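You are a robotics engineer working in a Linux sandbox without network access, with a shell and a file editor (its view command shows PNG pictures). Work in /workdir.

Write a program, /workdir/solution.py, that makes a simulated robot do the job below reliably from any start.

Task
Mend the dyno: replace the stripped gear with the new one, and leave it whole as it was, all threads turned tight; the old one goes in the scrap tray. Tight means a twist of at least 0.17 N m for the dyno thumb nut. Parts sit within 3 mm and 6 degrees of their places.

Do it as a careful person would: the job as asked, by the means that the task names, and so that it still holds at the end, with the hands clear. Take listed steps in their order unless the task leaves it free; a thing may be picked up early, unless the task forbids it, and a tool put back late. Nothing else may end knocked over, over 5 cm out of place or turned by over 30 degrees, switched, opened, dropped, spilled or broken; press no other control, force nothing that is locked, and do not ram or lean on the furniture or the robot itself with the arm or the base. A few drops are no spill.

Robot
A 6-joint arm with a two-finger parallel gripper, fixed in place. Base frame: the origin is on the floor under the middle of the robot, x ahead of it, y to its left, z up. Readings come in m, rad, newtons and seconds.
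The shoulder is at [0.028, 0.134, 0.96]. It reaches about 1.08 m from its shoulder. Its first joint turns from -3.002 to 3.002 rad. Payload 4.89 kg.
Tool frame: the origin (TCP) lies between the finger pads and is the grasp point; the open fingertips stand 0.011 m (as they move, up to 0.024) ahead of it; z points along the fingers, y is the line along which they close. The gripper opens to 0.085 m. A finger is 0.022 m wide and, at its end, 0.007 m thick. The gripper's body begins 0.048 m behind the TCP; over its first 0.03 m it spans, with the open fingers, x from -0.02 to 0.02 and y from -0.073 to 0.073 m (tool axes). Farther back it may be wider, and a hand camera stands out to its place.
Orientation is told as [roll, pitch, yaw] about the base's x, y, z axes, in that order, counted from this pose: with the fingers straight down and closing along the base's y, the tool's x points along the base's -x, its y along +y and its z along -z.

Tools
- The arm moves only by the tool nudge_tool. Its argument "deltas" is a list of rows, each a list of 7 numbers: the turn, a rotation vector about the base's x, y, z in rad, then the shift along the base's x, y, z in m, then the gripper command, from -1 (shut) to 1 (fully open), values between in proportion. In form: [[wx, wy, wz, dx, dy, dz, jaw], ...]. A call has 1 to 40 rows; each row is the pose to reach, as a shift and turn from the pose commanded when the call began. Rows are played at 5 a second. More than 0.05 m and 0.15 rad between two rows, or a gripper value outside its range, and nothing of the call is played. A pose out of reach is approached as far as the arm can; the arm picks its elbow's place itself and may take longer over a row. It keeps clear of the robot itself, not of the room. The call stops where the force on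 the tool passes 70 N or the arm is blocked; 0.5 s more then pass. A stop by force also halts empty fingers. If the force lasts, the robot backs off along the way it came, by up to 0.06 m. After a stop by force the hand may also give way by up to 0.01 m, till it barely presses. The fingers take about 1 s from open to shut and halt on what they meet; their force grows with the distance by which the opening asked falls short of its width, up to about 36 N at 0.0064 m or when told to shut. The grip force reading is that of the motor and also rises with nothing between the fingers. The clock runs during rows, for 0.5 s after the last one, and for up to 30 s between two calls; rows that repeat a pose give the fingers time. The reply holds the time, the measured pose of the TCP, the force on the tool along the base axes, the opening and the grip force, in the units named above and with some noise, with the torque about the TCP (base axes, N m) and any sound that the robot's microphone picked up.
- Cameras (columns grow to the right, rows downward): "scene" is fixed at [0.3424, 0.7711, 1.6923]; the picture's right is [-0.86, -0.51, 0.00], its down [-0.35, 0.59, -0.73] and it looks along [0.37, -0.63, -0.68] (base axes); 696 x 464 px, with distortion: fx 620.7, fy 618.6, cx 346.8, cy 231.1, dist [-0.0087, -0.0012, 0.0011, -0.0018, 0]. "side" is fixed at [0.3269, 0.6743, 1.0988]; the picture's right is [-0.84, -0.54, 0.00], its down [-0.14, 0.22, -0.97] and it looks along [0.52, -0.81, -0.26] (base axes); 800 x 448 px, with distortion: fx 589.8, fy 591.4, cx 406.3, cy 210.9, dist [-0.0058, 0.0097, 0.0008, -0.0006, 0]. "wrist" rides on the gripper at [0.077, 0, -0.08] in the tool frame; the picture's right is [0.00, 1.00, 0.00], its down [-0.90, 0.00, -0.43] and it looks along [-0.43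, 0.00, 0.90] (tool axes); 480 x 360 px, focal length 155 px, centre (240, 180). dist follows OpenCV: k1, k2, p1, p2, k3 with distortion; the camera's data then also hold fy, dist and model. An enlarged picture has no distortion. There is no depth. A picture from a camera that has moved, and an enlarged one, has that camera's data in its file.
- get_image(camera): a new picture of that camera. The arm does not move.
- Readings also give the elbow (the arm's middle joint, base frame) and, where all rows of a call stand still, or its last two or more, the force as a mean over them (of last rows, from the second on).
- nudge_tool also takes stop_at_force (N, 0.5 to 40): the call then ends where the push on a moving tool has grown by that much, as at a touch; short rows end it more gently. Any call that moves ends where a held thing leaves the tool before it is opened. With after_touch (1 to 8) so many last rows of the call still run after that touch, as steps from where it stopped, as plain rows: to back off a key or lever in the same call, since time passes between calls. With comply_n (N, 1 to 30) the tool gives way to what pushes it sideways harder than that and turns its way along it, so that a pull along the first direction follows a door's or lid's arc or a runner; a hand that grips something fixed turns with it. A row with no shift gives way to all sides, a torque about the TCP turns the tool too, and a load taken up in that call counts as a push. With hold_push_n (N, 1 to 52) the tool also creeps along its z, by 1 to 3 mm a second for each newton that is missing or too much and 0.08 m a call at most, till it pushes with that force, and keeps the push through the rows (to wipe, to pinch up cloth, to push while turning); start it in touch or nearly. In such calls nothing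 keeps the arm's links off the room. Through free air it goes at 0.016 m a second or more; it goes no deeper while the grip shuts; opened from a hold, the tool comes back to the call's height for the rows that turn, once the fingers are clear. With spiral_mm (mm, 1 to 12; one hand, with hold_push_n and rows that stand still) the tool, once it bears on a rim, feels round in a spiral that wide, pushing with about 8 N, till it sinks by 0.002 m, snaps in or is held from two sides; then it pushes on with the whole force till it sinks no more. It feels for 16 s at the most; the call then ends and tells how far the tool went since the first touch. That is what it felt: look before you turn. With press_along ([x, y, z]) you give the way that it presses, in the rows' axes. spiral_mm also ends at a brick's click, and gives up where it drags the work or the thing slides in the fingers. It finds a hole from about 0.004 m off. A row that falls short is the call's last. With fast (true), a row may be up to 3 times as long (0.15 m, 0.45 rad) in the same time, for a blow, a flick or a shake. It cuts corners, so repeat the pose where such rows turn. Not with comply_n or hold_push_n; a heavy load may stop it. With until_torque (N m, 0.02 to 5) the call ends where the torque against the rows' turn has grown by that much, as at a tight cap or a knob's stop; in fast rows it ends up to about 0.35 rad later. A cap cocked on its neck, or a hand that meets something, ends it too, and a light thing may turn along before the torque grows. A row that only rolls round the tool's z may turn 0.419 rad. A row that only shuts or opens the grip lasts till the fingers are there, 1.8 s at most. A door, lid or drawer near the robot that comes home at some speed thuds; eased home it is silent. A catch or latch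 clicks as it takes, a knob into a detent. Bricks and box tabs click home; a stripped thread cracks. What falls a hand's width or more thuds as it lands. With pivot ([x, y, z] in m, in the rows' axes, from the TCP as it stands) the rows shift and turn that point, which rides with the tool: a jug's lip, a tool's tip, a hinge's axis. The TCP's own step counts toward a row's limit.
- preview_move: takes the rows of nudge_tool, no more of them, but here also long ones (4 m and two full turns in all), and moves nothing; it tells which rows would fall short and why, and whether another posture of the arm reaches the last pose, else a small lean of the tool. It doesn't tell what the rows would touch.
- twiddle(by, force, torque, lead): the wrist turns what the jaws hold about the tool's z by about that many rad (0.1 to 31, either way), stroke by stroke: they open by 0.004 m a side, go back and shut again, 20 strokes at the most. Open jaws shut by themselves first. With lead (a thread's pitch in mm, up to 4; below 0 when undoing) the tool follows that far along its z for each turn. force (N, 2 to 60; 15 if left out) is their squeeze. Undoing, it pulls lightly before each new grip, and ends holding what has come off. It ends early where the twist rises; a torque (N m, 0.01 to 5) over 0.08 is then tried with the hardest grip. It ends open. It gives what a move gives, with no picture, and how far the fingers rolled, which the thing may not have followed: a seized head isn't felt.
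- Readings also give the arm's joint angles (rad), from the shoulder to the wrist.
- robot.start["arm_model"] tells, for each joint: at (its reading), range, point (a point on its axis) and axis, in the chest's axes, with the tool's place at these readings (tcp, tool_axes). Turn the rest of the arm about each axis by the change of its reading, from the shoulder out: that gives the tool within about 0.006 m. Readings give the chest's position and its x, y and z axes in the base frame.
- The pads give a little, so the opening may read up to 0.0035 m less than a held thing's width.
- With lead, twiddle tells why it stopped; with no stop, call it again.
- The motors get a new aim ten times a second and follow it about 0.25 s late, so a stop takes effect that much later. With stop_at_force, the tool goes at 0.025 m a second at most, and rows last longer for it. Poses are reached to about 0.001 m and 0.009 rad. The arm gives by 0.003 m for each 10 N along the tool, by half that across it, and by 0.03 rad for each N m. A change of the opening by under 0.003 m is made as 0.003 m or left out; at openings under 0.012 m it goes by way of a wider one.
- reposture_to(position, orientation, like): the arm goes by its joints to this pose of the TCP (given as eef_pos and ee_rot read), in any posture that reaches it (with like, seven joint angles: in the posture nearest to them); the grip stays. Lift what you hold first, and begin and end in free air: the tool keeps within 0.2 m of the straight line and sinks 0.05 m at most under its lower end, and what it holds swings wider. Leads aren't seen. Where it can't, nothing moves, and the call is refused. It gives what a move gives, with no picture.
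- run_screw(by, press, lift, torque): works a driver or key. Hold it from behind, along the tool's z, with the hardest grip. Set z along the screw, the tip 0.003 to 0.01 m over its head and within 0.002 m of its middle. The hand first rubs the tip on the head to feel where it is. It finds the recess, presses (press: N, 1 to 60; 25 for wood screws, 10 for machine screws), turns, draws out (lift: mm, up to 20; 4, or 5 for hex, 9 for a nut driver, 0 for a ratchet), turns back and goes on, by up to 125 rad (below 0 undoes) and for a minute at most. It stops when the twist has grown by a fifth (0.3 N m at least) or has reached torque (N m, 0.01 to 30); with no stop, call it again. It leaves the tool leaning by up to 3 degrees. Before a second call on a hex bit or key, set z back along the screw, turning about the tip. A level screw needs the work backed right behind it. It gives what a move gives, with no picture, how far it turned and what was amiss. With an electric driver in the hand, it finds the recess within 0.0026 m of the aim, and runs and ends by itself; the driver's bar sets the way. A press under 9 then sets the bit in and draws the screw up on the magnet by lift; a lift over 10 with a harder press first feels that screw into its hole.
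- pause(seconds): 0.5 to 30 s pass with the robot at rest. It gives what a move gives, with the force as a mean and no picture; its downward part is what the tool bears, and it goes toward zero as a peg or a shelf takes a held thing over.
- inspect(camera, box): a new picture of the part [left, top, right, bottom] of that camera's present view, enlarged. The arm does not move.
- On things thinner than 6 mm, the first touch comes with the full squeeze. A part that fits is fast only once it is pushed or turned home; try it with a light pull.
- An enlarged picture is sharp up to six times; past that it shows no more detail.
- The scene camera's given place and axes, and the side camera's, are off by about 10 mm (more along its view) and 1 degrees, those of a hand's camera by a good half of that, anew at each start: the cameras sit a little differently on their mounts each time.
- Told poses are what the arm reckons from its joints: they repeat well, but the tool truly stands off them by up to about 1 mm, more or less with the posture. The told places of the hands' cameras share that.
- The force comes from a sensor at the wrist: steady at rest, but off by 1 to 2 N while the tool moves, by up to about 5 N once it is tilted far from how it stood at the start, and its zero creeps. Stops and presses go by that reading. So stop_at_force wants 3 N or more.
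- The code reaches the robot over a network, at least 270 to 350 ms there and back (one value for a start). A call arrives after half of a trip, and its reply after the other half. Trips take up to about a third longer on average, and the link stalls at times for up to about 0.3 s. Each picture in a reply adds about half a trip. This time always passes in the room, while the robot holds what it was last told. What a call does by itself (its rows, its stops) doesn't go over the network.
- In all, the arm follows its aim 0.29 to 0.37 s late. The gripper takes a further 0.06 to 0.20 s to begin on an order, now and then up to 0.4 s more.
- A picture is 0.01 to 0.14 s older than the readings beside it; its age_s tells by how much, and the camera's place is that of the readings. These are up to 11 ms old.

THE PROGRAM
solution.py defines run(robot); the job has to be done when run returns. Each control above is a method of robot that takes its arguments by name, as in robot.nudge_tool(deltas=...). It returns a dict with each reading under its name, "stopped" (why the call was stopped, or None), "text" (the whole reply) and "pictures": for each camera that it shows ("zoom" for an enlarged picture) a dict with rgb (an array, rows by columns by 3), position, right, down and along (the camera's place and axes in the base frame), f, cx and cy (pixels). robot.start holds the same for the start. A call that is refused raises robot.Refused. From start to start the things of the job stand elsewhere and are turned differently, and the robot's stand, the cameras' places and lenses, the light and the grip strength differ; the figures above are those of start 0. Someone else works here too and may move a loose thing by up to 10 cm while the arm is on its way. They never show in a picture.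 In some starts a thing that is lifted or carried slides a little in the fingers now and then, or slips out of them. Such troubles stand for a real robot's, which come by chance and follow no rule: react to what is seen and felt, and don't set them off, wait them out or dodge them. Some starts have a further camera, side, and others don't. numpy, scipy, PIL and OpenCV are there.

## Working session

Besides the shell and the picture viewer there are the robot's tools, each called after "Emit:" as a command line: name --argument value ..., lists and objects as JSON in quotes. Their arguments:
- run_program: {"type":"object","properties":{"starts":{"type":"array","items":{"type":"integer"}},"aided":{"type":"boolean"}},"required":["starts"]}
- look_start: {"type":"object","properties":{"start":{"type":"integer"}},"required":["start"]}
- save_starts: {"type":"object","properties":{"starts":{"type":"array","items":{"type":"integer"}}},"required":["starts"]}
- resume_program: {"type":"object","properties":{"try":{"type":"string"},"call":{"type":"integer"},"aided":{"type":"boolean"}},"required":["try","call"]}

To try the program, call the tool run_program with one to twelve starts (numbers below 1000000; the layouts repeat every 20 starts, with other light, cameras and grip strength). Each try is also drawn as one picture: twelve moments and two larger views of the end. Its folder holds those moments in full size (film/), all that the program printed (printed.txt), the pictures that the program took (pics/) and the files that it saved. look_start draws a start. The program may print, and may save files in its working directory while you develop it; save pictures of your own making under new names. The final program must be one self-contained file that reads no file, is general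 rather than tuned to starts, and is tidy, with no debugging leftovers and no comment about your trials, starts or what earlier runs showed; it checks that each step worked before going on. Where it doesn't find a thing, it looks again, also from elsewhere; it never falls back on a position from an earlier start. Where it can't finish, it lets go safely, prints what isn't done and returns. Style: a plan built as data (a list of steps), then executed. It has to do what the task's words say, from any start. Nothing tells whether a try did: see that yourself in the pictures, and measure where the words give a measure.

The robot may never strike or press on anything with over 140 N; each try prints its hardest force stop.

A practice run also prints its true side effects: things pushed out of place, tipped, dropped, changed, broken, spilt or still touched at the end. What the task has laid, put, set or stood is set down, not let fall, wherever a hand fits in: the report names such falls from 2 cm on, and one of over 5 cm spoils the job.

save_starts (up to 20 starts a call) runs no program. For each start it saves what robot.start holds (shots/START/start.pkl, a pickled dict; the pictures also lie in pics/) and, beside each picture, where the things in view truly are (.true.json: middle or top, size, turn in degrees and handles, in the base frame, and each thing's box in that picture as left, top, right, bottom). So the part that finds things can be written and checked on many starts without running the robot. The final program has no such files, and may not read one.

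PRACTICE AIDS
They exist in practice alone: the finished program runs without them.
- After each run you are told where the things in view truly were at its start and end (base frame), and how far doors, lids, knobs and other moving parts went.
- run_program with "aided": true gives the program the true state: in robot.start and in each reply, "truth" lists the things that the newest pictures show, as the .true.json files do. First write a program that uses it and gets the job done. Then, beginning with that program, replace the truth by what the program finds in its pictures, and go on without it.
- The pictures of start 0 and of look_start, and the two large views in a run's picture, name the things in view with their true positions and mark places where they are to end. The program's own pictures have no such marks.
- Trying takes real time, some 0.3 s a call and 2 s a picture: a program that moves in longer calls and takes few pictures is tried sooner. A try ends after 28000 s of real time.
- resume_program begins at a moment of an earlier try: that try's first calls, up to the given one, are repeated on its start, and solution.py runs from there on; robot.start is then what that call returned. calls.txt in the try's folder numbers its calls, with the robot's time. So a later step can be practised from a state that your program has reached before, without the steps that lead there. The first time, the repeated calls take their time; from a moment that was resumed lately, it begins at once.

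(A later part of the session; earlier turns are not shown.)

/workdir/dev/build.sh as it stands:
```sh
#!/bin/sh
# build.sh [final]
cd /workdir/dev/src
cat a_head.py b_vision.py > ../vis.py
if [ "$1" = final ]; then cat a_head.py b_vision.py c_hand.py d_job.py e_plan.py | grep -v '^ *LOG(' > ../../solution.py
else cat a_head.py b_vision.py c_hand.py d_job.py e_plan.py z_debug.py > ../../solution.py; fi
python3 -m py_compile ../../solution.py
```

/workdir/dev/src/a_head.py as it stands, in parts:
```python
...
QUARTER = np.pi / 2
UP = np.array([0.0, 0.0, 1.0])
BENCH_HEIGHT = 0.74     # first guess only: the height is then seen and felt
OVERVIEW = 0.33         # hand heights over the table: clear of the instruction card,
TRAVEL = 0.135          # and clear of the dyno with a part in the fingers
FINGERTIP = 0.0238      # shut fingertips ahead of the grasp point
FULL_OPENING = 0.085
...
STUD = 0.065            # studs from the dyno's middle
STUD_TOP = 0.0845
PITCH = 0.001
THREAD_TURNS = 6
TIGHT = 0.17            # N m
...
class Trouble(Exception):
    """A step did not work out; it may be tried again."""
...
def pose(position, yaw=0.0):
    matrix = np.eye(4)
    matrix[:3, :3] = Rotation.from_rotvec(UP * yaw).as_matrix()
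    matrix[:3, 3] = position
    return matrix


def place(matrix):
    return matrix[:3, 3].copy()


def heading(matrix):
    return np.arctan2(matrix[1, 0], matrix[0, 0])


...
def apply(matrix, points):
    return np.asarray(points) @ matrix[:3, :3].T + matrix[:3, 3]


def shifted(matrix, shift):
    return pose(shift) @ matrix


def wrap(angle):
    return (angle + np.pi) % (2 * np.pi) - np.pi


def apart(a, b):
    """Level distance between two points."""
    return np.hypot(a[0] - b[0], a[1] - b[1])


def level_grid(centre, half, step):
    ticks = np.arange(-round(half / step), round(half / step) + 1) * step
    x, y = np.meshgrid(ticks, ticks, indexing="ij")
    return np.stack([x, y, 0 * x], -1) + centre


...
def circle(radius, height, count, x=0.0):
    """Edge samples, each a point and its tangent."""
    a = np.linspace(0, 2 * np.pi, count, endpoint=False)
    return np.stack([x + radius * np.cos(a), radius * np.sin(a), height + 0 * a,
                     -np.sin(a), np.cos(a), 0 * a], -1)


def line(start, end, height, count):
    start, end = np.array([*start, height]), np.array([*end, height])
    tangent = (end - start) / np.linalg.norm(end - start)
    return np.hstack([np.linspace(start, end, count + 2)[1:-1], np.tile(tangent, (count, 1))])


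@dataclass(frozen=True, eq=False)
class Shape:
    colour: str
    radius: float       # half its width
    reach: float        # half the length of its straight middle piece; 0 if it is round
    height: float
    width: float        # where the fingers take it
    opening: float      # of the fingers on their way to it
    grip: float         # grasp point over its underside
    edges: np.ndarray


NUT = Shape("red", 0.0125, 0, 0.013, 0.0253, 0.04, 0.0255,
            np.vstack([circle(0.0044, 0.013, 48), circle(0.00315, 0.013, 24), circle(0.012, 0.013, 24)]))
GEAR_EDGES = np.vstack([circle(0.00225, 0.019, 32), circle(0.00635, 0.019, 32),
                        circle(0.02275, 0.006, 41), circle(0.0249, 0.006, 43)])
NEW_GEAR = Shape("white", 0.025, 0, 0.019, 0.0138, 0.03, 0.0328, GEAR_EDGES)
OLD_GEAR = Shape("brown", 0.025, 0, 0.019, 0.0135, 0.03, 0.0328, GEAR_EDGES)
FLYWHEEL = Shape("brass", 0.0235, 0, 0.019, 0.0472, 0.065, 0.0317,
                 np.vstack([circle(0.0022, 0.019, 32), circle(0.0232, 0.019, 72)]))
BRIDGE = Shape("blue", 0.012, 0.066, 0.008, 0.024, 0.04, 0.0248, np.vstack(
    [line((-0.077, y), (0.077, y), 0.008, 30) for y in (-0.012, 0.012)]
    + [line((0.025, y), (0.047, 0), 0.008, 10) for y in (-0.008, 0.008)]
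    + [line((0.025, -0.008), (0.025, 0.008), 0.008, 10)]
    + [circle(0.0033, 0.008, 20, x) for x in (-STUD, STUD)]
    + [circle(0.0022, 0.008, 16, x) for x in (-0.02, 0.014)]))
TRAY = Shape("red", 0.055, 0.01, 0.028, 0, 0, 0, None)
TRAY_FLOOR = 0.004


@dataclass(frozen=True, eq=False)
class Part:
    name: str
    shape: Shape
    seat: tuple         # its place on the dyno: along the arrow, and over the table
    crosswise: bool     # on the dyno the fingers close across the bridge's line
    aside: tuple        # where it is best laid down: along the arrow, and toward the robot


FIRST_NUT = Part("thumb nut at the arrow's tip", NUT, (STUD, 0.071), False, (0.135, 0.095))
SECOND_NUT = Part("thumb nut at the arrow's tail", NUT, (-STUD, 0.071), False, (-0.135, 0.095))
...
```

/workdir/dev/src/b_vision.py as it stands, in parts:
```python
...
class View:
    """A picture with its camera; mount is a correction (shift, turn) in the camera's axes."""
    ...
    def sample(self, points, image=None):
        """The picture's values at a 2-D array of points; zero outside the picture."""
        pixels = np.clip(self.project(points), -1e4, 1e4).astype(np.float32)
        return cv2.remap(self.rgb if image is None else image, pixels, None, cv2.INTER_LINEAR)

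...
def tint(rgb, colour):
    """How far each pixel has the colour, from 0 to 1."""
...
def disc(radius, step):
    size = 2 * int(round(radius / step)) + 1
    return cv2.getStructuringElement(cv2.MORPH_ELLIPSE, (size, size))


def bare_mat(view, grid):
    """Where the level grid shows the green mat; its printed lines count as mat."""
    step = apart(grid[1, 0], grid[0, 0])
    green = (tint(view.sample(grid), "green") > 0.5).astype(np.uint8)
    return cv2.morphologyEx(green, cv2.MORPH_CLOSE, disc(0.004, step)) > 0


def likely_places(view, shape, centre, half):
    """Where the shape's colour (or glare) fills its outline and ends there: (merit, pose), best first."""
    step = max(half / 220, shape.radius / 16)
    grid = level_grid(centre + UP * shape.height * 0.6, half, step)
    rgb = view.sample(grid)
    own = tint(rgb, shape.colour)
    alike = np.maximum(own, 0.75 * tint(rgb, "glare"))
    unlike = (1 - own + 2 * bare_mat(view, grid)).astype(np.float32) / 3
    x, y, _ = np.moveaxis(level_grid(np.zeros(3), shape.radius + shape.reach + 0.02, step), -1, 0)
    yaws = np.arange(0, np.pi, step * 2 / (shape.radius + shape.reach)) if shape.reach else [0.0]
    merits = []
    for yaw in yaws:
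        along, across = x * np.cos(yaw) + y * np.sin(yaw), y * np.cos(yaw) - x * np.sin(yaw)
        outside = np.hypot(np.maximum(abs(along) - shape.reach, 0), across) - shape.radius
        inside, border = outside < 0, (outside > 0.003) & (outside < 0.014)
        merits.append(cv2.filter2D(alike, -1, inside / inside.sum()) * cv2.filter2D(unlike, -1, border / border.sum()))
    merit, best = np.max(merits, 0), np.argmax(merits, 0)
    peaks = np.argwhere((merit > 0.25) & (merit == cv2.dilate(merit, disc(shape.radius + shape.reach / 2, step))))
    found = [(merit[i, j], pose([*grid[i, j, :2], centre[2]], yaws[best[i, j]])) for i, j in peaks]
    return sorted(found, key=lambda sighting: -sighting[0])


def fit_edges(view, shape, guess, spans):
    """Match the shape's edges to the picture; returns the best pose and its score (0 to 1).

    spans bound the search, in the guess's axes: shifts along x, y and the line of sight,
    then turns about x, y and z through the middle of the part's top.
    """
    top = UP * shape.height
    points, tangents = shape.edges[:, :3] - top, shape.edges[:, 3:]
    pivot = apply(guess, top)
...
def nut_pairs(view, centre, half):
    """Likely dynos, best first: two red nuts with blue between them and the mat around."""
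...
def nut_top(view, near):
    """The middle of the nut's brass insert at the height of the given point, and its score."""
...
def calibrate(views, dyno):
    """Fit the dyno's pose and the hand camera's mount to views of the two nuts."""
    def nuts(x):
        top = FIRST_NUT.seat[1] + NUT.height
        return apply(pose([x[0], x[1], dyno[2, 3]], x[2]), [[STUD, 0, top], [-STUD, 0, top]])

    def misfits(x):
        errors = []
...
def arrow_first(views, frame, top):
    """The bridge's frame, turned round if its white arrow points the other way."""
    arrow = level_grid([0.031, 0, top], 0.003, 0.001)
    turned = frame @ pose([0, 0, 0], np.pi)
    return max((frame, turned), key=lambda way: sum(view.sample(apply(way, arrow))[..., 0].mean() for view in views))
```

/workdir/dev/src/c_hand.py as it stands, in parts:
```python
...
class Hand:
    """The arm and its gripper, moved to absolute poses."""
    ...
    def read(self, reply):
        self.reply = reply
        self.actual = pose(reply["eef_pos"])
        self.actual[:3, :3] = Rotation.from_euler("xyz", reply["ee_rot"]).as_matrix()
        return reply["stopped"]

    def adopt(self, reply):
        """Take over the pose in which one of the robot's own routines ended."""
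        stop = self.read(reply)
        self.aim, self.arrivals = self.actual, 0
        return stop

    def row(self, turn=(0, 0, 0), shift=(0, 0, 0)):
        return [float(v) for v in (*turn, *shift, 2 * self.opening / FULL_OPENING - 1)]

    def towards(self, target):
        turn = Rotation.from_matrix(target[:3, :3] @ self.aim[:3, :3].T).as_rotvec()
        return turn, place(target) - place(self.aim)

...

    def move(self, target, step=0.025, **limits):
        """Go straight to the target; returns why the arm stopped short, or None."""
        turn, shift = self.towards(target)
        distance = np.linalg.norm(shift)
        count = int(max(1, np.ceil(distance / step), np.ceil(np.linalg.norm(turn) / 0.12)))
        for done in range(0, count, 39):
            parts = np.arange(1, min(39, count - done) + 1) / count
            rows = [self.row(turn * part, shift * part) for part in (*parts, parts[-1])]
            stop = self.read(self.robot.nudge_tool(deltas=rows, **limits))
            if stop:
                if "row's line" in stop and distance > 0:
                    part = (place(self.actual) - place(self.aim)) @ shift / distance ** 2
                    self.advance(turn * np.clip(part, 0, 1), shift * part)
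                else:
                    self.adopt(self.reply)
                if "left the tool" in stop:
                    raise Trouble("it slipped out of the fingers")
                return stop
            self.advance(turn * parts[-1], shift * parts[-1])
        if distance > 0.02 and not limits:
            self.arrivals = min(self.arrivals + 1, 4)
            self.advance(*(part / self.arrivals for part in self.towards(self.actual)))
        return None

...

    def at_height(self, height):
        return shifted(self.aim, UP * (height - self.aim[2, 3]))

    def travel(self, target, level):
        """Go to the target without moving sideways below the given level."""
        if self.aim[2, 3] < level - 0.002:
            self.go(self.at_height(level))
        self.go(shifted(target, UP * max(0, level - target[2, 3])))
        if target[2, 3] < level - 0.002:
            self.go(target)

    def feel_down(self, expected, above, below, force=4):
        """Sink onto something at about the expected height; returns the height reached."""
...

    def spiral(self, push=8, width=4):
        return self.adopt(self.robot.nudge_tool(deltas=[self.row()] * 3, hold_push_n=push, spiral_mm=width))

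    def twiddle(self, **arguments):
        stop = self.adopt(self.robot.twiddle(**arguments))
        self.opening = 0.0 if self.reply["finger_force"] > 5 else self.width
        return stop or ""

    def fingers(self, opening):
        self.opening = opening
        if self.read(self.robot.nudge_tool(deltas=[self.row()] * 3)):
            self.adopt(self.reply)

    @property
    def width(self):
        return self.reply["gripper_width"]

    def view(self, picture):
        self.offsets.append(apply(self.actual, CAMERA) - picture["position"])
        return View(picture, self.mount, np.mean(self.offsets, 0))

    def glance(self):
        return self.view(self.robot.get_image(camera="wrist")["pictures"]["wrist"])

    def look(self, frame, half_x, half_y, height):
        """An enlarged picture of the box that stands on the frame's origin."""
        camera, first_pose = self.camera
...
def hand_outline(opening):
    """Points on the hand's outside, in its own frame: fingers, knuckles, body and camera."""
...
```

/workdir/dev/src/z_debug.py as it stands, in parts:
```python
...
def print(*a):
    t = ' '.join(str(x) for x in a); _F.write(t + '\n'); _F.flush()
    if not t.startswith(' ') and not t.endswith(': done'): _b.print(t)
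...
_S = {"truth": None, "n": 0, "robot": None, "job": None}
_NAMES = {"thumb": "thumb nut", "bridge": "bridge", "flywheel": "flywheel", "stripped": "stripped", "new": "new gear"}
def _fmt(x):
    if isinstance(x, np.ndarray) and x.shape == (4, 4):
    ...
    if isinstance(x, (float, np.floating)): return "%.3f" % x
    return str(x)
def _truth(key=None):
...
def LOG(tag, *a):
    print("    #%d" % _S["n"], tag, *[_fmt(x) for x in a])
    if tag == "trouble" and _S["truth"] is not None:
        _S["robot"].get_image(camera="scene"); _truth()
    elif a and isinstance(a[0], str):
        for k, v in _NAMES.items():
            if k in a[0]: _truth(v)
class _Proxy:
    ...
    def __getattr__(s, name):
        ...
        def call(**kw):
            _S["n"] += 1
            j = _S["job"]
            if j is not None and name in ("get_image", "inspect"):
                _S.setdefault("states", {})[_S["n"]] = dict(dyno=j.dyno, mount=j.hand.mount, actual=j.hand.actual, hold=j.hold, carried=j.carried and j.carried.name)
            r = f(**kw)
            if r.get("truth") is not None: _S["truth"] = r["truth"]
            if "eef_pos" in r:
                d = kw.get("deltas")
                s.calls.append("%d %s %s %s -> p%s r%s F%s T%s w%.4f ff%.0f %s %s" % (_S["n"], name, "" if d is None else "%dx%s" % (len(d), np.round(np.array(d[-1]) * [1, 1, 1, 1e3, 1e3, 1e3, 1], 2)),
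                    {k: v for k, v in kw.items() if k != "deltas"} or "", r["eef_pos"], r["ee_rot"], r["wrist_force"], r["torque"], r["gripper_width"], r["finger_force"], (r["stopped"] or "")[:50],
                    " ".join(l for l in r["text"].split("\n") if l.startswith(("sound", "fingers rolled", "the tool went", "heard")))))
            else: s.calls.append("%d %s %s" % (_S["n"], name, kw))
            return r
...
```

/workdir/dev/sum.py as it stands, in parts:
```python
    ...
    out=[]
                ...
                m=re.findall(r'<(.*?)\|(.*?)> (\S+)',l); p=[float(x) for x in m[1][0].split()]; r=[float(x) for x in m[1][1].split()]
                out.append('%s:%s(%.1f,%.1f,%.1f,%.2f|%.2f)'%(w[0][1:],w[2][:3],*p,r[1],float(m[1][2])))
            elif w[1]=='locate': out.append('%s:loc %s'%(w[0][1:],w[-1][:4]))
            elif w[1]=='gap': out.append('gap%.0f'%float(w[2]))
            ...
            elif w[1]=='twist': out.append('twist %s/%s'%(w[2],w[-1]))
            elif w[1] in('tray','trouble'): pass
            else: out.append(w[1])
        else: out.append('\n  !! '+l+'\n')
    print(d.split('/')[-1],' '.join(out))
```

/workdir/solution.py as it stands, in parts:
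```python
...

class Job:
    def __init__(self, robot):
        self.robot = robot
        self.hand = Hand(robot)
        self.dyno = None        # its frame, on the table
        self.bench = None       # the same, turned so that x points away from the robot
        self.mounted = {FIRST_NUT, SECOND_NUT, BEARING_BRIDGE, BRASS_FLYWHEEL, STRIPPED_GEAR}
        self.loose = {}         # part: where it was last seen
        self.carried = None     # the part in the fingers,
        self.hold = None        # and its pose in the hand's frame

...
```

```bash
cd /workdir/dev/src; python3 - <<'E'
def sub(f,a,b):
    s=open(f).read(); assert s.count(a)==1,(f,a,s.count(a)); open(f,'w').write(s.replace(a,b))
def between(f,a,b,new):
    s=open(f).read(); i=s.index(a); j=s.index(b,i); open(f,'w').write(s[:i]+new+s[j:])
sub('b_vision.py','''    own = tint(rgb, shape.colour)
    alike = np.maximum(own, 0.75 * tint(rgb, "glare"))
    unlike = (1 - own + 2 * bare_mat(view, grid)).astype(np.float32) / 3
''','''    alike = np.maximum(tint(rgb, shape.colour), shape.gloss * tint(rgb, "glare"))
    unlike = (1 - alike + bare_mat(view, grid)).astype(np.float32) / 2
''')
sub('b_vision.py','''def fit_edges(''','''def trays(view, centre, half):
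    """Red patches of the scrap tray's size, as poses at the centre's height."""
    step = 0.002
    grid = level_grid(centre + UP * TRAY_SIZE[2] * 0.8, half, step)
    red = cv2.morphologyEx((tint(view.sample(grid), "red") > 0.5).astype(np.uint8), cv2.MORPH_OPEN, disc(0.004, step))
    found = []
    for outline in cv2.findContours(red.T.copy(), cv2.RETR_EXTERNAL, cv2.CHAIN_APPROX_SIMPLE)[0]:
        middle, sides, angle = cv2.minAreaRect(outline)
        if np.allclose(np.sort(sides)[::-1] * step, TRAY_SIZE[:2], atol=0.025):
            yaw = np.radians(angle) + QUARTER * (sides[0] < sides[1])
            found.append(pose([*(grid[0, 0, :2] + np.array(middle) * step), centre[2]], yaw))
    return found


def fit_edges(''')
between('a_head.py','@dataclass(frozen=True, eq=False)\nclass Shape','@dataclass(frozen=True, eq=False)\nclass Part','''@dataclass(frozen=True, eq=False)
class Shape:
    colour: str
    gloss: float        # how readily glare hides that colour
    radius: float       # half its width
    reach: float        # half the length of its straight middle piece; 0 if it is round
    height: float
    width: float        # where the fingers take it
    opening: float      # of the fingers on their way to it
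    grip: float         # grasp point over its underside
    sure: float         # the edge score from which it counts as seen
    edges: np.ndarray


NUT_EDGES = np.vstack([circle(0.0044, 0.013, 48), circle(0.00315, 0.013, 24), circle(0.012, 0.013, 24)])
GEAR_EDGES = np.vstack([circle(0.00225, 0.019, 40), circle(0.00635, 0.019, 32),
                        circle(0.02275, 0.006, 41), circle(0.0249, 0.006, 43)])
FLYWHEEL_EDGES = np.vstack([circle(0.0022, 0.019, 32), circle(0.0232, 0.019, 72)])
BRIDGE_EDGES = np.vstack(
    [line((-0.077, y), (0.077, y), 0.008, 30) for y in (-0.012, 0.012)]
    + [line((0.025, y), (0.047, 0), 0.008, 10) for y in (-0.008, 0.008)]
    + [line((0.025, -0.008), (0.025, 0.008), 0.008, 10)]
    + [circle(0.0033, 0.008, 20, x) for x in (-STUD, STUD)]
    + [circle(0.0022, 0.008, 16, x) for x in (-0.02, 0.014)])

NUT = Shape("red", 0.3, 0.0125, 0, 0.013, 0.0253, 0.04, 0.0255, 0.35, NUT_EDGES)
NEW_GEAR = Shape("white", 1, 0.025, 0, 0.019, 0.0138, 0.03, 0.0328, 0.16, GEAR_EDGES)
OLD_GEAR = Shape("brown", 0, 0.025, 0, 0.019, 0.0135, 0.03, 0.0328, 0.13, GEAR_EDGES)
FLYWHEEL = Shape("brass", 0.6, 0.0235, 0, 0.019, 0.0472, 0.065, 0.0317, 0.42, FLYWHEEL_EDGES)
BRIDGE = Shape("blue", 0.8, 0.012, 0.066, 0.008, 0.024, 0.04, 0.0248, 0.45, BRIDGE_EDGES)
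TRAY_SIZE = (0.12, 0.1, 0.028)
TRAY_FLOOR = 0.004


''')
between('a_head.py','    seat: tuple','\n\n\nFIRST_NUT','''    seat: tuple         # its place on the dyno: along the arrow, and over the table
    tip: float          # the height of the pins or studs that it goes over
    crosswise: bool     # on the dyno the fingers close across the bridge's line
    aside: tuple        # where it is best laid down: along the arrow, and toward the robot''')
s=open('a_head.py').read()
s=s[:s.index('FIRST_NUT =')]+'''FIRST_NUT = Part("nut at the arrow's tip", NUT, (STUD, 0.071), STUD_TOP, False, (0.13, 0.14))
SECOND_NUT = Part("nut at the arrow's tail", NUT, (-STUD, 0.071), STUD_TOP, False, (-0.13, 0.14))
BEARING_BRIDGE = Part("bridge", BRIDGE, (0.0, 0.063), STUD_TOP, True, (0.0, 0.14))
BRASS_FLYWHEEL = Part("flywheel", FLYWHEEL, (-0.02, 0.043), PIN_TOP, True, (0.17, 0.02))
STRIPPED_GEAR = Part("stripped gear", OLD_GEAR, (0.014, 0.043), PIN_TOP, False, (-0.1, 0.1))
SPARE_GEAR = Part("new gear", NEW_GEAR, (0.014, 0.043), PIN_TOP, False, (0.1, 0.1))


'''
s=s.replace('STUD_TOP = 0.0845\n','STUD_TOP = 0.0845\nPIN_TOP = 0.0695\n')
s=s.replace('FINGERTIP =','CRUISE = 0.037          # a carried part passes this high over the mat, clear of all loose things,\nLANE = 0.09             # and this far in front of the dyno\nFINGERTIP =')
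s=s.replace("# and clear of the dyno with a part in the fingers","# and clear of the dyno")
open('a_head.py','w').write(s)

between('c_hand.py','    def move(','    def at_height','''    def move(self, *targets, step=0.028, **limits):
        """Go straight from target to target; returns why the arm stopped short, or None."""
        path, start = [], self.aim
        for target in targets:
            turn, shift = difference(start, target)
            count = int(np.ceil(max(np.linalg.norm(shift) / step, np.linalg.norm(turn) / 0.135, 1)))
            if np.linalg.norm(shift) > 1e-4 or np.linalg.norm(turn) > 1e-3 or target is targets[-1]:
                path += [moved(start, turn * part, shift * part) for part in (*np.arange(1, count + 1) / count, 1)]
                start = target
        for first in range(0, len(path), 40):
            rows = [self.row(*difference(self.aim, point)) for point in path[first:first + 40]]
            stop = self.read(self.robot.nudge_tool(deltas=rows, **limits))
            if stop and "row's line" in stop:
                part = (place(self.actual) - place(self.aim)) @ shift / max(shift @ shift, 1e-12)
                self.aim = moved(self.aim, turn * np.clip(part, 0, 1), shift * part)
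            elif stop:
                self.adopt(self.reply)
            if stop and "left the tool" in stop:
                raise Trouble("it slipped out of the fingers")
            if stop:
                return stop
            self.aim = path[:first + 40][-1]
        if np.linalg.norm(shift) > 0.02 and not limits:
            self.arrivals = min(self.arrivals + 1, 4)
            self.aim = moved(self.aim, *(part / self.arrivals for part in difference(self.aim, self.actual)))
        return None

    def go(self, *targets, **options):
        if self.move(*targets, **options):
            raise Trouble("the hand met something on its way")

''')
between('c_hand.py','    def towards','    def move(','')
between('c_hand.py','    def at_height','    def spiral','''    def travel(self, target, level):
        """Go to the target without moving sideways below the given level."""
        self.go(at_height(self.aim, max(level, self.aim[2, 3])), at_height(target, max(level, target[2, 3])), target)

    def feel_down(self, lowest, force=4):
        """Sink slowly until something is met; tells whether it was."""
        return bool(self.move(at_height(self.aim, lowest), step=0.001, stop_at_force=force))

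''')
sub('c_hand.py','''    @property
    def width(self):''','''    @property
    def height(self):
        return self.actual[2, 3]

    @property
    def width(self):''')
sub('a_head.py','''def wrap(''','''def at_height(matrix, height):
    return shifted(matrix, UP * (height - matrix[2, 3]))


def difference(start, end):
    """The turn (a rotation vector) and the shift from one pose to another."""
    return Rotation.from_matrix(end[:3, :3] @ start[:3, :3].T).as_rotvec(), place(end) - place(start)


def moved(matrix, turn, shift):
    result = shifted(matrix, shift)
    result[:3, :3] = Rotation.from_rotvec(turn).as_matrix() @ matrix[:3, :3]
    return result


def wrap(''')
E
cat > d_job.py <<'E'
# ---------------------------------------------------------------- the job

# Hand poses about the dyno: away from the robot, along the dyno, over the table, yaw.
MEASURING_POSES = [(-0.01, 0, 0.15, 0), (-0.02, 0.04, 0.19, QUARTER / 2), (0, 0.06, 0.17, QUARTER),
                   (-0.04, 0, 0.22, 0), (-0.02, -0.04, 0.19, -QUARTER / 2), (0, -0.06, 0.17, -QUARTER)]
LOOKOUTS = [(-0.04, 0, 0.26, 0), (-0.04, 0.2, 0.26, 0), (-0.04, -0.2, 0.26, 0),
            (0.02, 0.1, OVERVIEW, 0), (0.02, -0.1, OVERVIEW, 0)]


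class Job:
    def __init__(self, robot):
        self.robot = robot
        self.hand = Hand(robot)
        self.dyno = None        # its frame, on the table
        self.bench = None       # the same, turned so that x points away from the robot
        self.bare = None        # where the latest survey showed free mat
        self.mounted = {FIRST_NUT, SECOND_NUT, BEARING_BRIDGE, BRASS_FLYWHEEL, STRIPPED_GEAR}
        self.screwed = {FIRST_NUT, SECOND_NUT}
        self.loose = {}         # part: where it was last seen
        self.carried = None     # the part in the fingers,
        self.hold = None        # and its pose in the hand's frame

    # ---- places

    @property
    def table(self):
        return self.dyno[2, 3]

    def set_dyno(self, frame):
        self.dyno = frame
        self.bench = max((frame @ pose([0, 0, 0], turn) for turn in (QUARTER, -QUARTER)),
                         key=lambda way: way[:2, 0] @ way[:2, 3])

    def on_bench(self, x, y, z, yaw=0.0):
        return self.bench @ pose([x, y, z], yaw)

    def local(self, points):
        return apply(np.linalg.inv(self.bench), points)

    def seat(self, part):
        """The part's pose on the dyno; a nut that is not screwed down rests on the thread's start."""
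        unscrewed = part.shape is NUT and part not in self.screwed
        return self.dyno @ pose([part.seat[0], 0, part.seat[1] + unscrewed * THREAD_TURNS * PITCH])

    def working_yaw(self, part):
        return heading(self.bench) + QUARTER * part.crosswise

    def working_pose(self, part):
        """The hand's pose when it holds the part on its seat."""
        return pose(place(self.seat(part)) + UP * part.shape.grip, self.working_yaw(part))

    def travel(self, target):
        self.hand.travel(target, self.table + TRAVEL)

    def rise(self):
        if self.hand.aim[2, 3] < self.table + TRAVEL - 0.002:
            self.hand.go(at_height(self.hand.aim, self.table + TRAVEL))

    def clearance(self, target, opening, part):
        """How far the hand at the target stays from the dyno, the card behind it and the loose parts."""
        world = apply(target, hand_outline(opening))
        x, y, z = self.local(world).T
        gaps = [np.max([abs(x) - 0.043, abs(y) - 0.095, z - 0.045], 0),
                np.max([abs(x) - 0.025, abs(y) - 0.078, z - 0.086], 0),
                0.069 + 0.32 * z - x]
        for other, seen in self.loose.items():
            if other is not part:
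                x, y, z = apply(np.linalg.inv(seen), world).T
                beside = np.hypot(np.maximum(abs(x) - other.shape.reach, 0), y) - other.shape.radius
                gaps.append(np.maximum(beside, z - other.shape.height))
        return np.min(gaps)

    def grasp_pose(self, part, seen):
        """The upright grasp of a loose part that leaves the hand room and needs the least turning."""
        facing = heading(self.bench)
        if part.shape.reach:
            turns = [wrap(heading(seen) + flip - facing) for flip in (0, np.pi)]
        else:
            turns = np.radians(np.arange(-90, 91, 15))
        turns = sorted(turns, key=lambda turn: abs(turn - QUARTER * part.crosswise))
        poses = [pose(place(seen) + UP * part.shape.grip, facing + turn) for turn in turns]
        return max(poses, key=lambda target: min(0.012, self.clearance(target, part.shape.opening, part)))

    def survey(self, lookout):
        self.hand.opening = FULL_OPENING
        self.travel(self.on_bench(*lookout))
        return bare_mat(self.hand.glance(), apply(self.bench, SURVEY_GRID))

    def free_spot(self, shape, wish):
        """A bare place near the wished one with room for the shape and the hand, if possible off the lane."""
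        x, y, _ = np.moveaxis(SURVEY_GRID, -1, 0)
        clear_of_dyno = (x <= 0) & (np.hypot(x, np.maximum(abs(y) - 0.077, 0)) > 0.094)
        wished = self.local(apply(self.dyno, [wish[0], 0, 0])) - [wish[1], 0, 0]
        cost = (np.linalg.norm(SURVEY_GRID - wished, axis=-1)
                + 3 * np.maximum(shape.radius + 0.03 - abs(x + LANE), 0))
        if self.carried is None:
            self.bare = self.survey(LOOKOUTS[0])
        for lookout in LOOKOUTS[1:]:
            room = cv2.distanceTransform(np.pad(self.bare, 1).astype(np.uint8), cv2.DIST_L2, 5)[1:-1, 1:-1]
            room = cv2.erode(room * SURVEY_STEP, np.ones((1, 2 * round(shape.reach / SURVEY_STEP) + 1), np.uint8))
            fit = clear_of_dyno & (room > shape.radius + 0.02)
            if fit.any():
                return pose(apply(self.bench, SURVEY_GRID[fit][cost[fit].argmin()]), heading(self.dyno))
            if self.carried is None:
                self.bare |= self.survey(lookout)
        raise Trouble("there is no free place on the mat")

    # ---- getting to know the dyno

    def find_dyno(self):
        hand = self.hand
        nut_height = FIRST_NUT.seat[1] + NUT.height
        level = BENCH_HEIGHT + OVERVIEW
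        area = np.array([0.7, 0.1, BENCH_HEIGHT + nut_height])
        for vantage in (None, (0.5, 0.1), (0.6, 0.35), (0.6, -0.15)):
            if vantage:
                hand.travel(pose([*vantage, level]), level)
            pictures = [self.robot.get_image(camera=name)["pictures"][name] for name in ("scene", "wrist")]
            pairs = [pair for picture in pictures for pair in nut_pairs(View(picture), area, 0.6)]
            for _, a, b in sorted(pairs, key=lambda pair: -pair[0])[:3]:
                middle = (a + b) / 2
                hand.travel(pose([middle[0] - 0.05, middle[1], level]), level)
                view = hand.look(pose(middle), 0.1, 0.14, 0)
                for _, a, b in nut_pairs(view, middle, 0.15)[:2]:
                    (a, first), (b, second) = nut_top(view, a), nut_top(view, b)
                    scale = 2 * STUD / max(apart(a, b), 1e-3)
                    if min(first, second) > 0.35 and abs(scale - 1) < 0.2:
                        middle = view.position + ((a + b) / 2 - view.position) * scale
                        self.set_dyno(pose(middle - UP * nut_height, np.arctan2(*(a - b)[1::-1])))
                        return
        raise Trouble("the dyno is not to be seen")

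    def feel_table(self):
        hand = self.hand
        spot = self.free_spot(NUT, (0, 0.1))
        hand.opening = 0.0
        self.travel(pose(place(spot) + UP * (FINGERTIP + 0.018), heading(self.bench)))
        touched = hand.feel_down(self.table + FINGERTIP - 0.018)
        height = hand.height - FINGERTIP
        self.rise()
        if not touched or height > self.table + 0.014:
            raise Trouble("the table is not where it was seen")
        self.set_dyno(at_height(self.dyno, height))

    def measure_dyno(self):
        self.hand.opening = FULL_OPENING
        views = []
        for viewpoint in MEASURING_POSES:
            self.travel(self.on_bench(*viewpoint))
            views.append(self.hand.look(self.dyno, 0.095, 0.04, 0.075))
        frame, self.hand.mount = calibrate(views, self.dyno)
        self.set_dyno(arrow_first(views, frame, BEARING_BRIDGE.seat[1] + BRIDGE.height))
        LOG("dyno", self.dyno, self.hand.mount * 1e3)

    # ---- finding parts

    def close_up(self, shape, frame, margin):
        return self.hand.look(frame, shape.radius + shape.reach + margin, shape.radius + margin, shape.height)

    def make_out(self, shape, rough):
        """The pose of the shape if it lies upright about there, else None."""
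        view = self.close_up(shape, rough, 0.016)
        for _, nearer in likely_places(view, shape, place(rough), shape.radius + shape.reach + 0.02)[:1]:
            if shape.reach:
                rough = arrow_first([view], nearer, shape.height)
            else:
                rough = nearer
        seen, score = fit_edges(view, shape, rough, (0.012, 0.003, 0, 0, 0, 0.04) if shape.reach else (0.009, 0.009, 0, 0, 0, 0))
        LOG("locate", shape.colour, seen, score)
        return seen if score > shape.sure else None

    def is_seated(self, part):
        shape, seat = part.shape, self.seat(part)
        self.hand.opening = 0.06
        self.travel(pose([*seat[:2, 3], self.table + TRAVEL + 0.01], heading(self.bench)))
        seen, score = fit_edges(self.close_up(shape, seat, 0.008), shape, seat,
                                (0.003, 0.003, 0, 0, 0, 0.01 * bool(shape.reach)))
        LOG("seated", part.name, (place(seen) - place(seat)) * 1e3, score)
        return score > 0.8 * shape.sure and apart(place(seen), place(seat)) < 0.002

    def vantages(self, near):
        """Take the hand to one place for looking after the other, the first of them over the given point."""
        self.hand.opening = FULL_OPENING
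        lookouts = list(LOOKOUTS)
        if near is not None:
            x, y, _ = self.local(near)
            lookouts.insert(0, (min(x, 0), y, 0.18, 0))
        for lookout in lookouts:
            self.travel(self.on_bench(*lookout))
            yield np.array([*self.hand.aim[:2, 3], self.table])

    def is_another(self, part, seen):
        others = {**{other: self.seat(other) for other in self.mounted}, **self.loose}
        return any(other is not part and other.shape is part.shape
                   and apart(place(there), place(seen)) < (0.07 if other in self.mounted else 0.02)
                   for other, there in others.items())

    def locate(self, part):
        """Find a loose part on the mat, ending with the hand over it."""
        shape = part.shape
        near = place(self.loose[part]) if part in self.loose else None
        for centre in self.vantages(near):
            places = likely_places(self.hand.glance(), shape, centre, 0.42)
            for rough in [rough for _, rough in places if not self.is_another(part, rough)][:2]:
                seen = self.make_out(shape, rough)
                if seen is not None:
                    self.loose[part] = seen
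                    self.hand.opening = max(shape.opening, 0.06)
                    self.travel(shifted(self.grasp_pose(part, seen), UP * 0.06))
                    seen = self.make_out(shape, seen)
                    if seen is None:
                        raise Trouble(f"the {part.name} is no longer where it was")
                    self.loose[part] = seen
                    return seen
        raise Trouble(f"the {part.name} is not to be seen")

    def find_tray(self):
        for centre in self.vantages(None):
            for rough in trays(self.hand.glance(), centre, 0.5):
                x, y, _ = self.local(place(rough))
                self.travel(self.on_bench(min(x + 0.04, 0.02), y, 0.24))
                view = self.hand.look(rough, 0.11, 0.11, TRAY_SIZE[2])
                for seen in trays(view, place(rough), 0.13):
                    return seen, view
        raise Trouble("the scrap tray is not to be seen")

    # ---- taking parts

    def holds(self, shape):
        return abs(self.hand.width - shape.width) < 0.003

    def grasp(self, part, target, seen):
        hand = self.hand
        hand.opening = part.shape.opening
        hand.go(shifted(target, UP * 0.03))
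        hand.go(target, step=0.003, stop_at_force=6)
        hand.fingers(0.0)
        self.carried = part
        if not self.holds(part.shape):
            raise Trouble("the fingers missed it")
        self.hold = np.linalg.inv(hand.actual) @ seen
        self.hold[1, 3] = 0

    def see_hold(self, depth=0.0):
        """See how the part sits in the fingers; depth bounds how far it may have slid up or down."""
        shape = self.carried.shape
        expected = self.hand.actual @ (self.hold if shape.reach else pose(place(self.hold)))
        view = self.close_up(shape, expected, 0.006)
        seen, score = fit_edges(view, shape, expected, (0.009, 0.0012, depth, 0, 0, 0.012 * bool(shape.reach)))
        LOG("hold", self.carried.name, seen, score, np.linalg.inv(self.hand.actual) @ seen, score)
        if score < 0.7 * shape.sure:
            raise Trouble("it has shifted in the fingers")
        self.hold = np.linalg.inv(self.hand.actual) @ seen

    def unscrew(self, nut):
        hand = self.hand
        target = self.working_pose(nut)
        for turns in range(THREAD_TURNS + 4):
            hand.go(shifted(target, UP * PITCH * min(turns, THREAD_TURNS)), step=0.005, stop_at_force=8)
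            if "come off" in hand.twiddle(by=-2 * np.pi, lead=-1000 * PITCH, force=30):
                self.screwed.discard(nut)
                self.carried, self.hold = nut, pose([0, 0, -NUT.grip])
                hand.go(at_height(target, hand.height))
                return
        raise Trouble("the nut does not come off")

    def fetch(self, part):
        """Take hold of the part, on the dyno or on the mat."""
        hand = self.hand
        if part not in self.mounted:
            seen = self.locate(part)
            self.grasp(part, self.grasp_pose(part, seen), seen)
            self.see_hold()
            return
        hand.opening = part.shape.opening
        self.travel(at_height(self.working_pose(part), self.table + TRAVEL))
        if part in self.screwed:
            self.unscrew(part)
        else:
            self.grasp(part, self.working_pose(part), self.seat(part))
            hand.go(at_height(hand.aim, self.table + part.tip - 0.003 + part.shape.grip), step=0.004, stop_at_force=20)
        self.mounted.discard(part)

    # ---- carrying and putting down

    def placing_pose(self, goal, yaw):
        """The hand's pose that brings the carried part to the goal; yaw counts for round parts."""
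        if self.carried.shape.reach:
            yaw = heading(goal) - heading(self.hold)
        target = pose([0, 0, 0], yaw)
        target[:3, 3] = place(goal) - apply(target, place(self.hold))
        return target

    def carry(self, target):
        """Take the held part to the target by the lane before the dyno, high only over the dyno itself."""
        part = self.carried
        low = self.table + CRUISE - self.hold[2, 3]
        swing = part.shape.reach * abs(np.sin(np.clip(wrap(heading(target) - heading(self.hand.aim)), -QUARTER, QUARTER)))

        def way_out(end):
            x, y, _ = self.local(place(end))
            by_dyno = x > 0.015 - LANE and abs(y) < 0.125
            over = at_height(end, self.table + part.tip + 0.01 - self.hold[2, 3] if by_dyno else low)
            gate = shifted(over, self.bench[:3, 0] * min(0, -LANE - swing - x))
            return [over, gate, at_height(gate, low)]

        out, back = way_out(self.hand.aim), way_out(target)
        if apart(place(out[-1]), place(back[-1])) < 0.03:
            out[-1] = back[-1] = at_height(out[-1], max(out[1][2, 3], back[1][2, 3]))
        self.hand.go(*out, *back[::-1], target)
        if not self.holds(part.shape):
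            raise Trouble("it slipped out of the fingers")

    def release(self):
        part, self.carried = self.carried, None
        self.loose[part] = self.hand.actual @ self.hold
        self.hand.fingers(part.shape.opening)
        self.rise()

    def lay_on(self, goal):
        hand = self.hand
        target = self.placing_pose(goal, self.working_yaw(self.carried))
        self.carry(shifted(target, UP * 0.03))
        hand.move(shifted(target, UP * 0.008), step=0.005, stop_at_force=5)
        touched = hand.reply["stopped"] or hand.feel_down(target[2, 3] - 0.012)
        LOG("laid", (hand.height - target[2, 3]) * 1e3)
        if not touched or hand.height > target[2, 3] + 0.007:
            self.bare &= np.linalg.norm(SURVEY_GRID - self.local(place(goal)), axis=-1) > 0.08
            raise Trouble("it did not come down as expected")
        self.release()

    def set_aside(self, part):
        if part in self.mounted:
            spot = self.free_spot(part.shape, part.aside)
            self.fetch(part)
            self.lay_on(spot)
        else:
            self.locate(part)

    def is_scrapped(self, part, tray, view):
        floor = place(tray) + UP * TRAY_FLOOR
        inside = apply(tray, level_grid(UP * 0.01, 0.045, 0.001))
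        share = (tint(view.sample(inside), part.shape.colour) > 0.5).mean()
        LOG("scrapped", tray, share)
        return share > 0.1

    def scrap(self, part):
        tray, view = self.find_tray()
        if part in self.mounted or not self.is_scrapped(part, tray, view):
            self.fetch(part)
            self.lay_on(shifted(tray, UP * TRAY_FLOOR))
            if not self.is_scrapped(part, *self.find_tray()):
                raise Trouble("it does not lie in the tray")

    def fit(self, part):
        """Put the part on its pin or studs."""
        if part in self.mounted:
            return
        hand, goal, yaw = self.hand, self.seat(part), self.working_yaw(part)
        self.fetch(part)
        tip = self.table + part.tip - goal[2, 3]
        self.carry(shifted(self.placing_pose(goal, yaw), UP * (tip + 0.006)))
        for attempt in range(4):
            hand.feel_down(self.placing_pose(goal, yaw)[2, 3] - 0.008)
            self.see_hold(0.005)
            error = place(hand.actual @ self.hold) - place(goal)
            LOG("gap", error[2] * 1e3, error * 1e3)
            if error[2] < 0.0035:
                break
            if np.hypot(*error[:2]) > 0.0015 and attempt < 2:
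                hand.go(shifted(hand.aim, UP * 0.005), shifted(hand.aim, UP * 0.004 - error * [1, 1, 0]))
                continue
            hand.spiral()
            error = place(hand.actual @ self.hold) - place(goal)
            LOG("spiral", error * 1e3)
            if error[2] < 0.0035:
                break
        else:
            raise Trouble("it does not go onto its seat")
        self.release()
        if not self.is_seated(part):
            raise Trouble("it does not sit in its place")
        self.mounted.add(part)
        del self.loose[part]

    def tighten(self, nut):
        hand = self.hand
        self.screwed.add(nut)
        target = self.working_pose(nut)
        hand.opening = NUT.opening
        self.travel(at_height(target, self.table + TRAVEL))
        for turns in range(THREAD_TURNS + 3):
            hand.go(shifted(target, UP * PITCH * max(THREAD_TURNS - turns - 1, 0)), step=0.005, stop_at_force=8)
            if "twist" in hand.twiddle(by=2 * np.pi, lead=1000 * PITCH, torque=0.3, force=15):
                break
        hand.go(target, step=0.005)
        free = hand.reply["torque"][2]
        hand.fingers(0.0)
        twists, twist = [], 0.0
        while len(twists) < 16 and twist < 1.6 * TIGHT:
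            hand.go(hand.aim @ pose([0, 0, 0], -0.02))
            twists.append(hand.reply["torque"][2] - free)
            if len(twists) >= 3:
                twist = max(twist, np.median(twists[-3:]))
        LOG("twist", twist, np.array(twists), turns)
        hand.fingers(NUT.opening)
        self.rise()
        if twist < 1.2 * TIGHT:
            raise Trouble("the nut is not tight")
        if not self.is_seated(nut):
            raise Trouble("the nut is not down on the bridge")

    def withdraw(self):
        self.hand.opening = FULL_OPENING
        self.travel(self.on_bench(-0.12, 0, 0.28))

    def recover(self):
        """After trouble: empty the hand safely, and see whether a lost part fell onto its seat."""
        part = self.carried
        if part and self.holds(part.shape) and part not in self.mounted:
            self.lay_on(self.free_spot(part.shape, part.aside))
        elif part:
            self.release()
            self.mounted.discard(part)
            x, y, _ = self.local(place(self.loose[part]))
            if abs(x) < 0.06 and abs(y) < 0.1 and self.is_seated(part):
                self.mounted.add(part)
                del self.loose[part]
        elif self.dyno is not None:
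            self.rise()


E
python3 - <<'E'
s=open('/workdir/dev/src/d_job.py').read()
s=s.replace('''

class Job:''','''SURVEY_STEP = 0.004
SURVEY_GRID = level_grid(np.zeros(3), 0.42, SURVEY_STEP)


class Job:''',1)
open('/workdir/dev/src/d_job.py','w').write(s)
s=open('/workdir/dev/src/z_debug.py').read()
s=s.replace('"thumb": "thumb nut", "bridge"','"nut": "thumb nut", "red": "thumb nut", "blue": "bridge", "brass": "flywheel", "white": "new gear", "brown": "stripped", "bridge"')
s=s.replace('''        _S["robot"].get_image(camera="scene"); _truth()''','''        _S["robot"].get_image(camera="scene"); _truth(); print("        T hand", _fmt(_S["job"].hand.actual), _S["job"].hand.reply["time"])''')
s=s.replace('"%d %s %s %s -> p%s r%s F%s T%s w%.4f ff%.0f %s %s" % (_S["n"], name,','"%d %.0f %s %s %s -> p%s r%s F%s T%s w%.4f ff%.0f %s %s" % (_S["n"], r["time"], name[:3],')
s=s.replace('(r["stopped"] or "")[:50]','(r["stopped"] or "").replace("stopped in ", "").replace("the force on the tool changed by as much as was asked", "TOUCH").split(";")[0][:60]')
open('/workdir/dev/src/z_debug.py','w').write(s)
s=open('/workdir/dev/sum.py').read()
s=s.replace("elif w[1] in('tray','trouble'): pass","elif w[1]=='seated': out.append('seat(%s|%s)'%(','.join('%.1f'%float(x) for x in re.findall(r'\\[(.*?)\\]',l)[0].split()[:2]),w[-1][:4]))\n            elif w[1]=='scrapped': out.append('scr'+w[-1][:4])\n            elif w[1] in('tray','trouble','dyno'): pass")
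s=s.replace("'%s:%s(%.1f,%.1f,%.1f,%.2f|%.2f)'%(w[0][1:],w[2][:3],*p,r[1],float(m[1][2]))","'%s(%.1f,%.1f|%.2f)'%(w[2][:3],p[0],p[2],float(m[1][2]))").replace("'%s:loc %s'%(w[0][1:],w[-1][:4])","'%s:%s%s'%(w[0][1:],w[2][:3],w[-1][1:4])").replace("out.append('\\n  !! '+l+'\\n')","out.append('!!['+l[:70]+']')")
open('/workdir/dev/sum.py','w').write(s)
E
../build.sh
```

```text
(no output)
```

Emit:
run_program --starts '[3,4,5,7]' --aided true

```text
start 3: the program ran to its end; ended at 868 s after 190 calls; force stops 0; side effects: dyno idler is still touched; picture: runs/017_start3/film.png
truly, at the start (base frame, m): new gear middle [0.7, 0.233, 0.749], turned -179.0 degrees; brass flywheel middle [0.815, 0.125, 0.792], turned -90.0 degrees; bearing bridge middle [0.815, 0.145, 0.807], turned -90.0 degrees; dyno thumb nut middle [0.815, 0.21, 0.818], turned -90.0 degrees; dyno thumb nut middle [0.815, 0.08, 0.818], turned -90.0 degrees; stripped gear middle [0.815, 0.159, 0.792], turned -90.0 degrees; scrap tray inside top [0.777, -0.056, 0.744], turned -130.0 degrees
truly, at the end (base frame, m): new gear middle [0.815, 0.159, 0.793], turned -180.0 degrees; brass flywheel middle [0.796, 0.316, 0.749], turned -90.0 degrees; bearing bridge middle [0.659, 0.129, 0.744], turned -90.0 degrees; dyno thumb nut middle [0.666, 0.284, 0.746], turned -90.0 degrees; dyno thumb nut middle [0.725, 0.08, 0.746], turned -90.0 degrees; stripped gear middle [0.778, -0.056, 0.753], turned -90.0 degrees; scrap tray inside top [0.777, -0.056, 0.744], turned -130.0 degrees; dyno leaflet middle [1.008, 0.088, 0.883], turned -89.0 degrees; scrap tray middle [0.777, -0.056, 0.754], turned -130.0 degrees
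take off the second nut: it slipped out of the fingers
fit the new gear: it has shifted in the fingers
fit the new gear: it did not come down as expected
fit the new gear: it has shifted in the fingers
fit the new gear: it has shifted in the fingers
fit the new gear: the new gear is no longer where it was
fit the new gear: it has shifted in the fingers
Not done: fit the new gear; fit the flywheel; fit the bridge; put on the first nut; tighten the first nut; put on the second nut; tighten the second nut; take the hand away

start 4: the program ran to its end; ended at 873 s after 211 calls; force stops 0; side effects: none; picture: runs/017_start4/film.png
truly, at the start (base frame, m): new gear middle [0.554, 0.294, 0.749], turned 145.0 degrees; brass flywheel middle [0.715, 0.075, 0.792], turned -90.0 degrees; bearing bridge middle [0.715, 0.095, 0.807], turned -90.0 degrees; dyno thumb nut middle [0.715, 0.16, 0.818], turned -90.0 degrees; dyno thumb nut middle [0.715, 0.03, 0.818], turned -90.0 degrees; stripped gear middle [0.715, 0.109, 0.792], turned -90.0 degrees; scrap tray inside top [0.696, -0.226, 0.744], turned -94.0 degrees; dyno leaflet middle [0.88, 0.097, 0.883], turned -96.0 degrees
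truly, at the end (base frame, m): new gear middle [0.715, 0.109, 0.792], turned 145.0 degrees; brass flywheel middle [0.694, 0.267, 0.749], turned -90.0 degrees; bearing bridge middle [0.575, 0.094, 0.744], turned -90.0 degrees; dyno thumb nut middle [0.575, 0.223, 0.746], turned -91.0 degrees; dyno thumb nut middle [0.575, -0.037, 0.746], turned -90.0 degrees; stripped gear middle [0.697, -0.226, 0.753], turned -90.0 degrees; scrap tray inside top [0.696, -0.226, 0.744], turned -94.0 degrees; dyno leaflet middle [0.89, 0.095, 0.883], turned -95.0 degrees; scrap tray middle [0.696, -0.226, 0.754], turned -94.0 degrees
fit the new gear: it does not sit in its place
fit the new gear: the new gear is no longer where it was
fit the new gear: the new gear is no longer where it was
fit the new gear: the new gear is no longer where it was
fit the new gear: the new gear is not to be seen
fit the new gear: the new gear is not to be seen
Not done: fit the new gear; fit the flywheel; fit the bridge; put on the first nut; tighten the first nut; put on the second nut; tighten the second nut; take the hand away

start 5: the program ran to its end; ended at 830 s after 197 calls; force stops 0; side effects: none; picture: runs/017_start5/film.png
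truly, at the start (base frame, m): new gear middle [0.732, 0.17, 0.749], turned 151.0 degrees; brass flywheel middle [0.765, -0.025, 0.792], turned -90.0 degrees; bearing bridge middle [0.765, -0.005, 0.807], turned -90.0 degrees; dyno thumb nut middle [0.765, 0.06, 0.818], turned -90.0 degrees; dyno thumb nut middle [0.765, -0.07, 0.818], turned -90.0 degrees; stripped gear middle [0.765, 0.009, 0.792], turned -90.0 degrees; scrap tray inside top [0.697, -0.209, 0.744], turned -94.0 degrees
truly, at the end (base frame, m): new gear middle [0.765, 0.009, 0.792], turned 150.0 degrees; brass flywheel middle [0.761, 0.239, 0.749], turned -90.0 degrees; bearing bridge middle [0.625, -0.005, 0.744], turned -90.0 degrees; dyno thumb nut middle [0.625, 0.123, 0.746], turned -90.0 degrees; dyno thumb nut middle [0.626, -0.134, 0.746], turned -90.0 degrees; stripped gear middle [0.698, -0.209, 0.753], turned -90.0 degrees; scrap tray inside top [0.697, -0.209, 0.744], turned -94.0 degrees; scrap tray middle [0.697, -0.209, 0.754], turned -94.0 degrees; dyno leaflet middle [0.938, -0.039, 0.883], turned -87.0 degrees
fit the new gear: it does not sit in its place
fit the new gear: the new gear is no longer where it was
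fit the new gear: the new gear is no longer where it was
fit the new gear: the new gear is no longer where it was
fit the new gear: the new gear is no longer where it was
fit the new gear: the new gear is no longer where it was
Not done: fit the new gear; fit the flywheel; fit the bridge; put on the first nut; tighten the first nut; put on the second nut; tighten the second nut; take the hand away

start 7: the program ran to its end; ended at 834 s after 175 calls; force stops 0; side effects: none; picture: runs/017_start7/film.png
truly, at the start (base frame, m): new gear middle [0.814, -0.033, 0.749], turned 155.0 degrees; brass flywheel middle [0.815, 0.075, 0.792], turned -90.0 degrees; bearing bridge middle [0.815, 0.095, 0.807], turned -90.0 degrees; dyno thumb nut middle [0.815, 0.16, 0.818], turned -90.0 degrees; dyno thumb nut middle [0.815, 0.03, 0.818], turned -90.0 degrees; stripped gear middle [0.815, 0.109, 0.792], turned -90.0 degrees; scrap tray inside top [0.785, -0.16, 0.744], turned -65.0 degrees
truly, at the end (base frame, m): new gear middle [0.815, 0.109, 0.792], turned 45.0 degrees; brass flywheel middle [0.796, 0.267, 0.749], turned -90.0 degrees; bearing bridge middle [0.675, 0.095, 0.744], turned -90.0 degrees; dyno thumb nut middle [0.675, 0.222, 0.746], turned -91.0 degrees; dyno thumb nut middle [0.676, -0.038, 0.746], turned -90.0 degrees; stripped gear middle [0.786, -0.16, 0.753], turned -90.0 degrees; scrap tray inside top [0.785, -0.16, 0.744], turned -65.0 degrees; dyno leaflet middle [0.966, 0.137, 0.883], turned -86.0 degrees; scrap tray middle [0.785, -0.16, 0.754], turned -65.0 degrees
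fit the new gear: it has shifted in the fingers
fit the new gear: it did not come down as expected
fit the new gear: it does not sit in its place
fit the new gear: the new gear is no longer where it was
fit the new gear: the new gear is no longer where it was
fit the new gear: the new gear is no longer where it was
Not done: fit the new gear; fit the flywheel; fit the bridge; put on the first nut; tighten the first nut; put on the second nut; tighten the second nut; take the hand away
```

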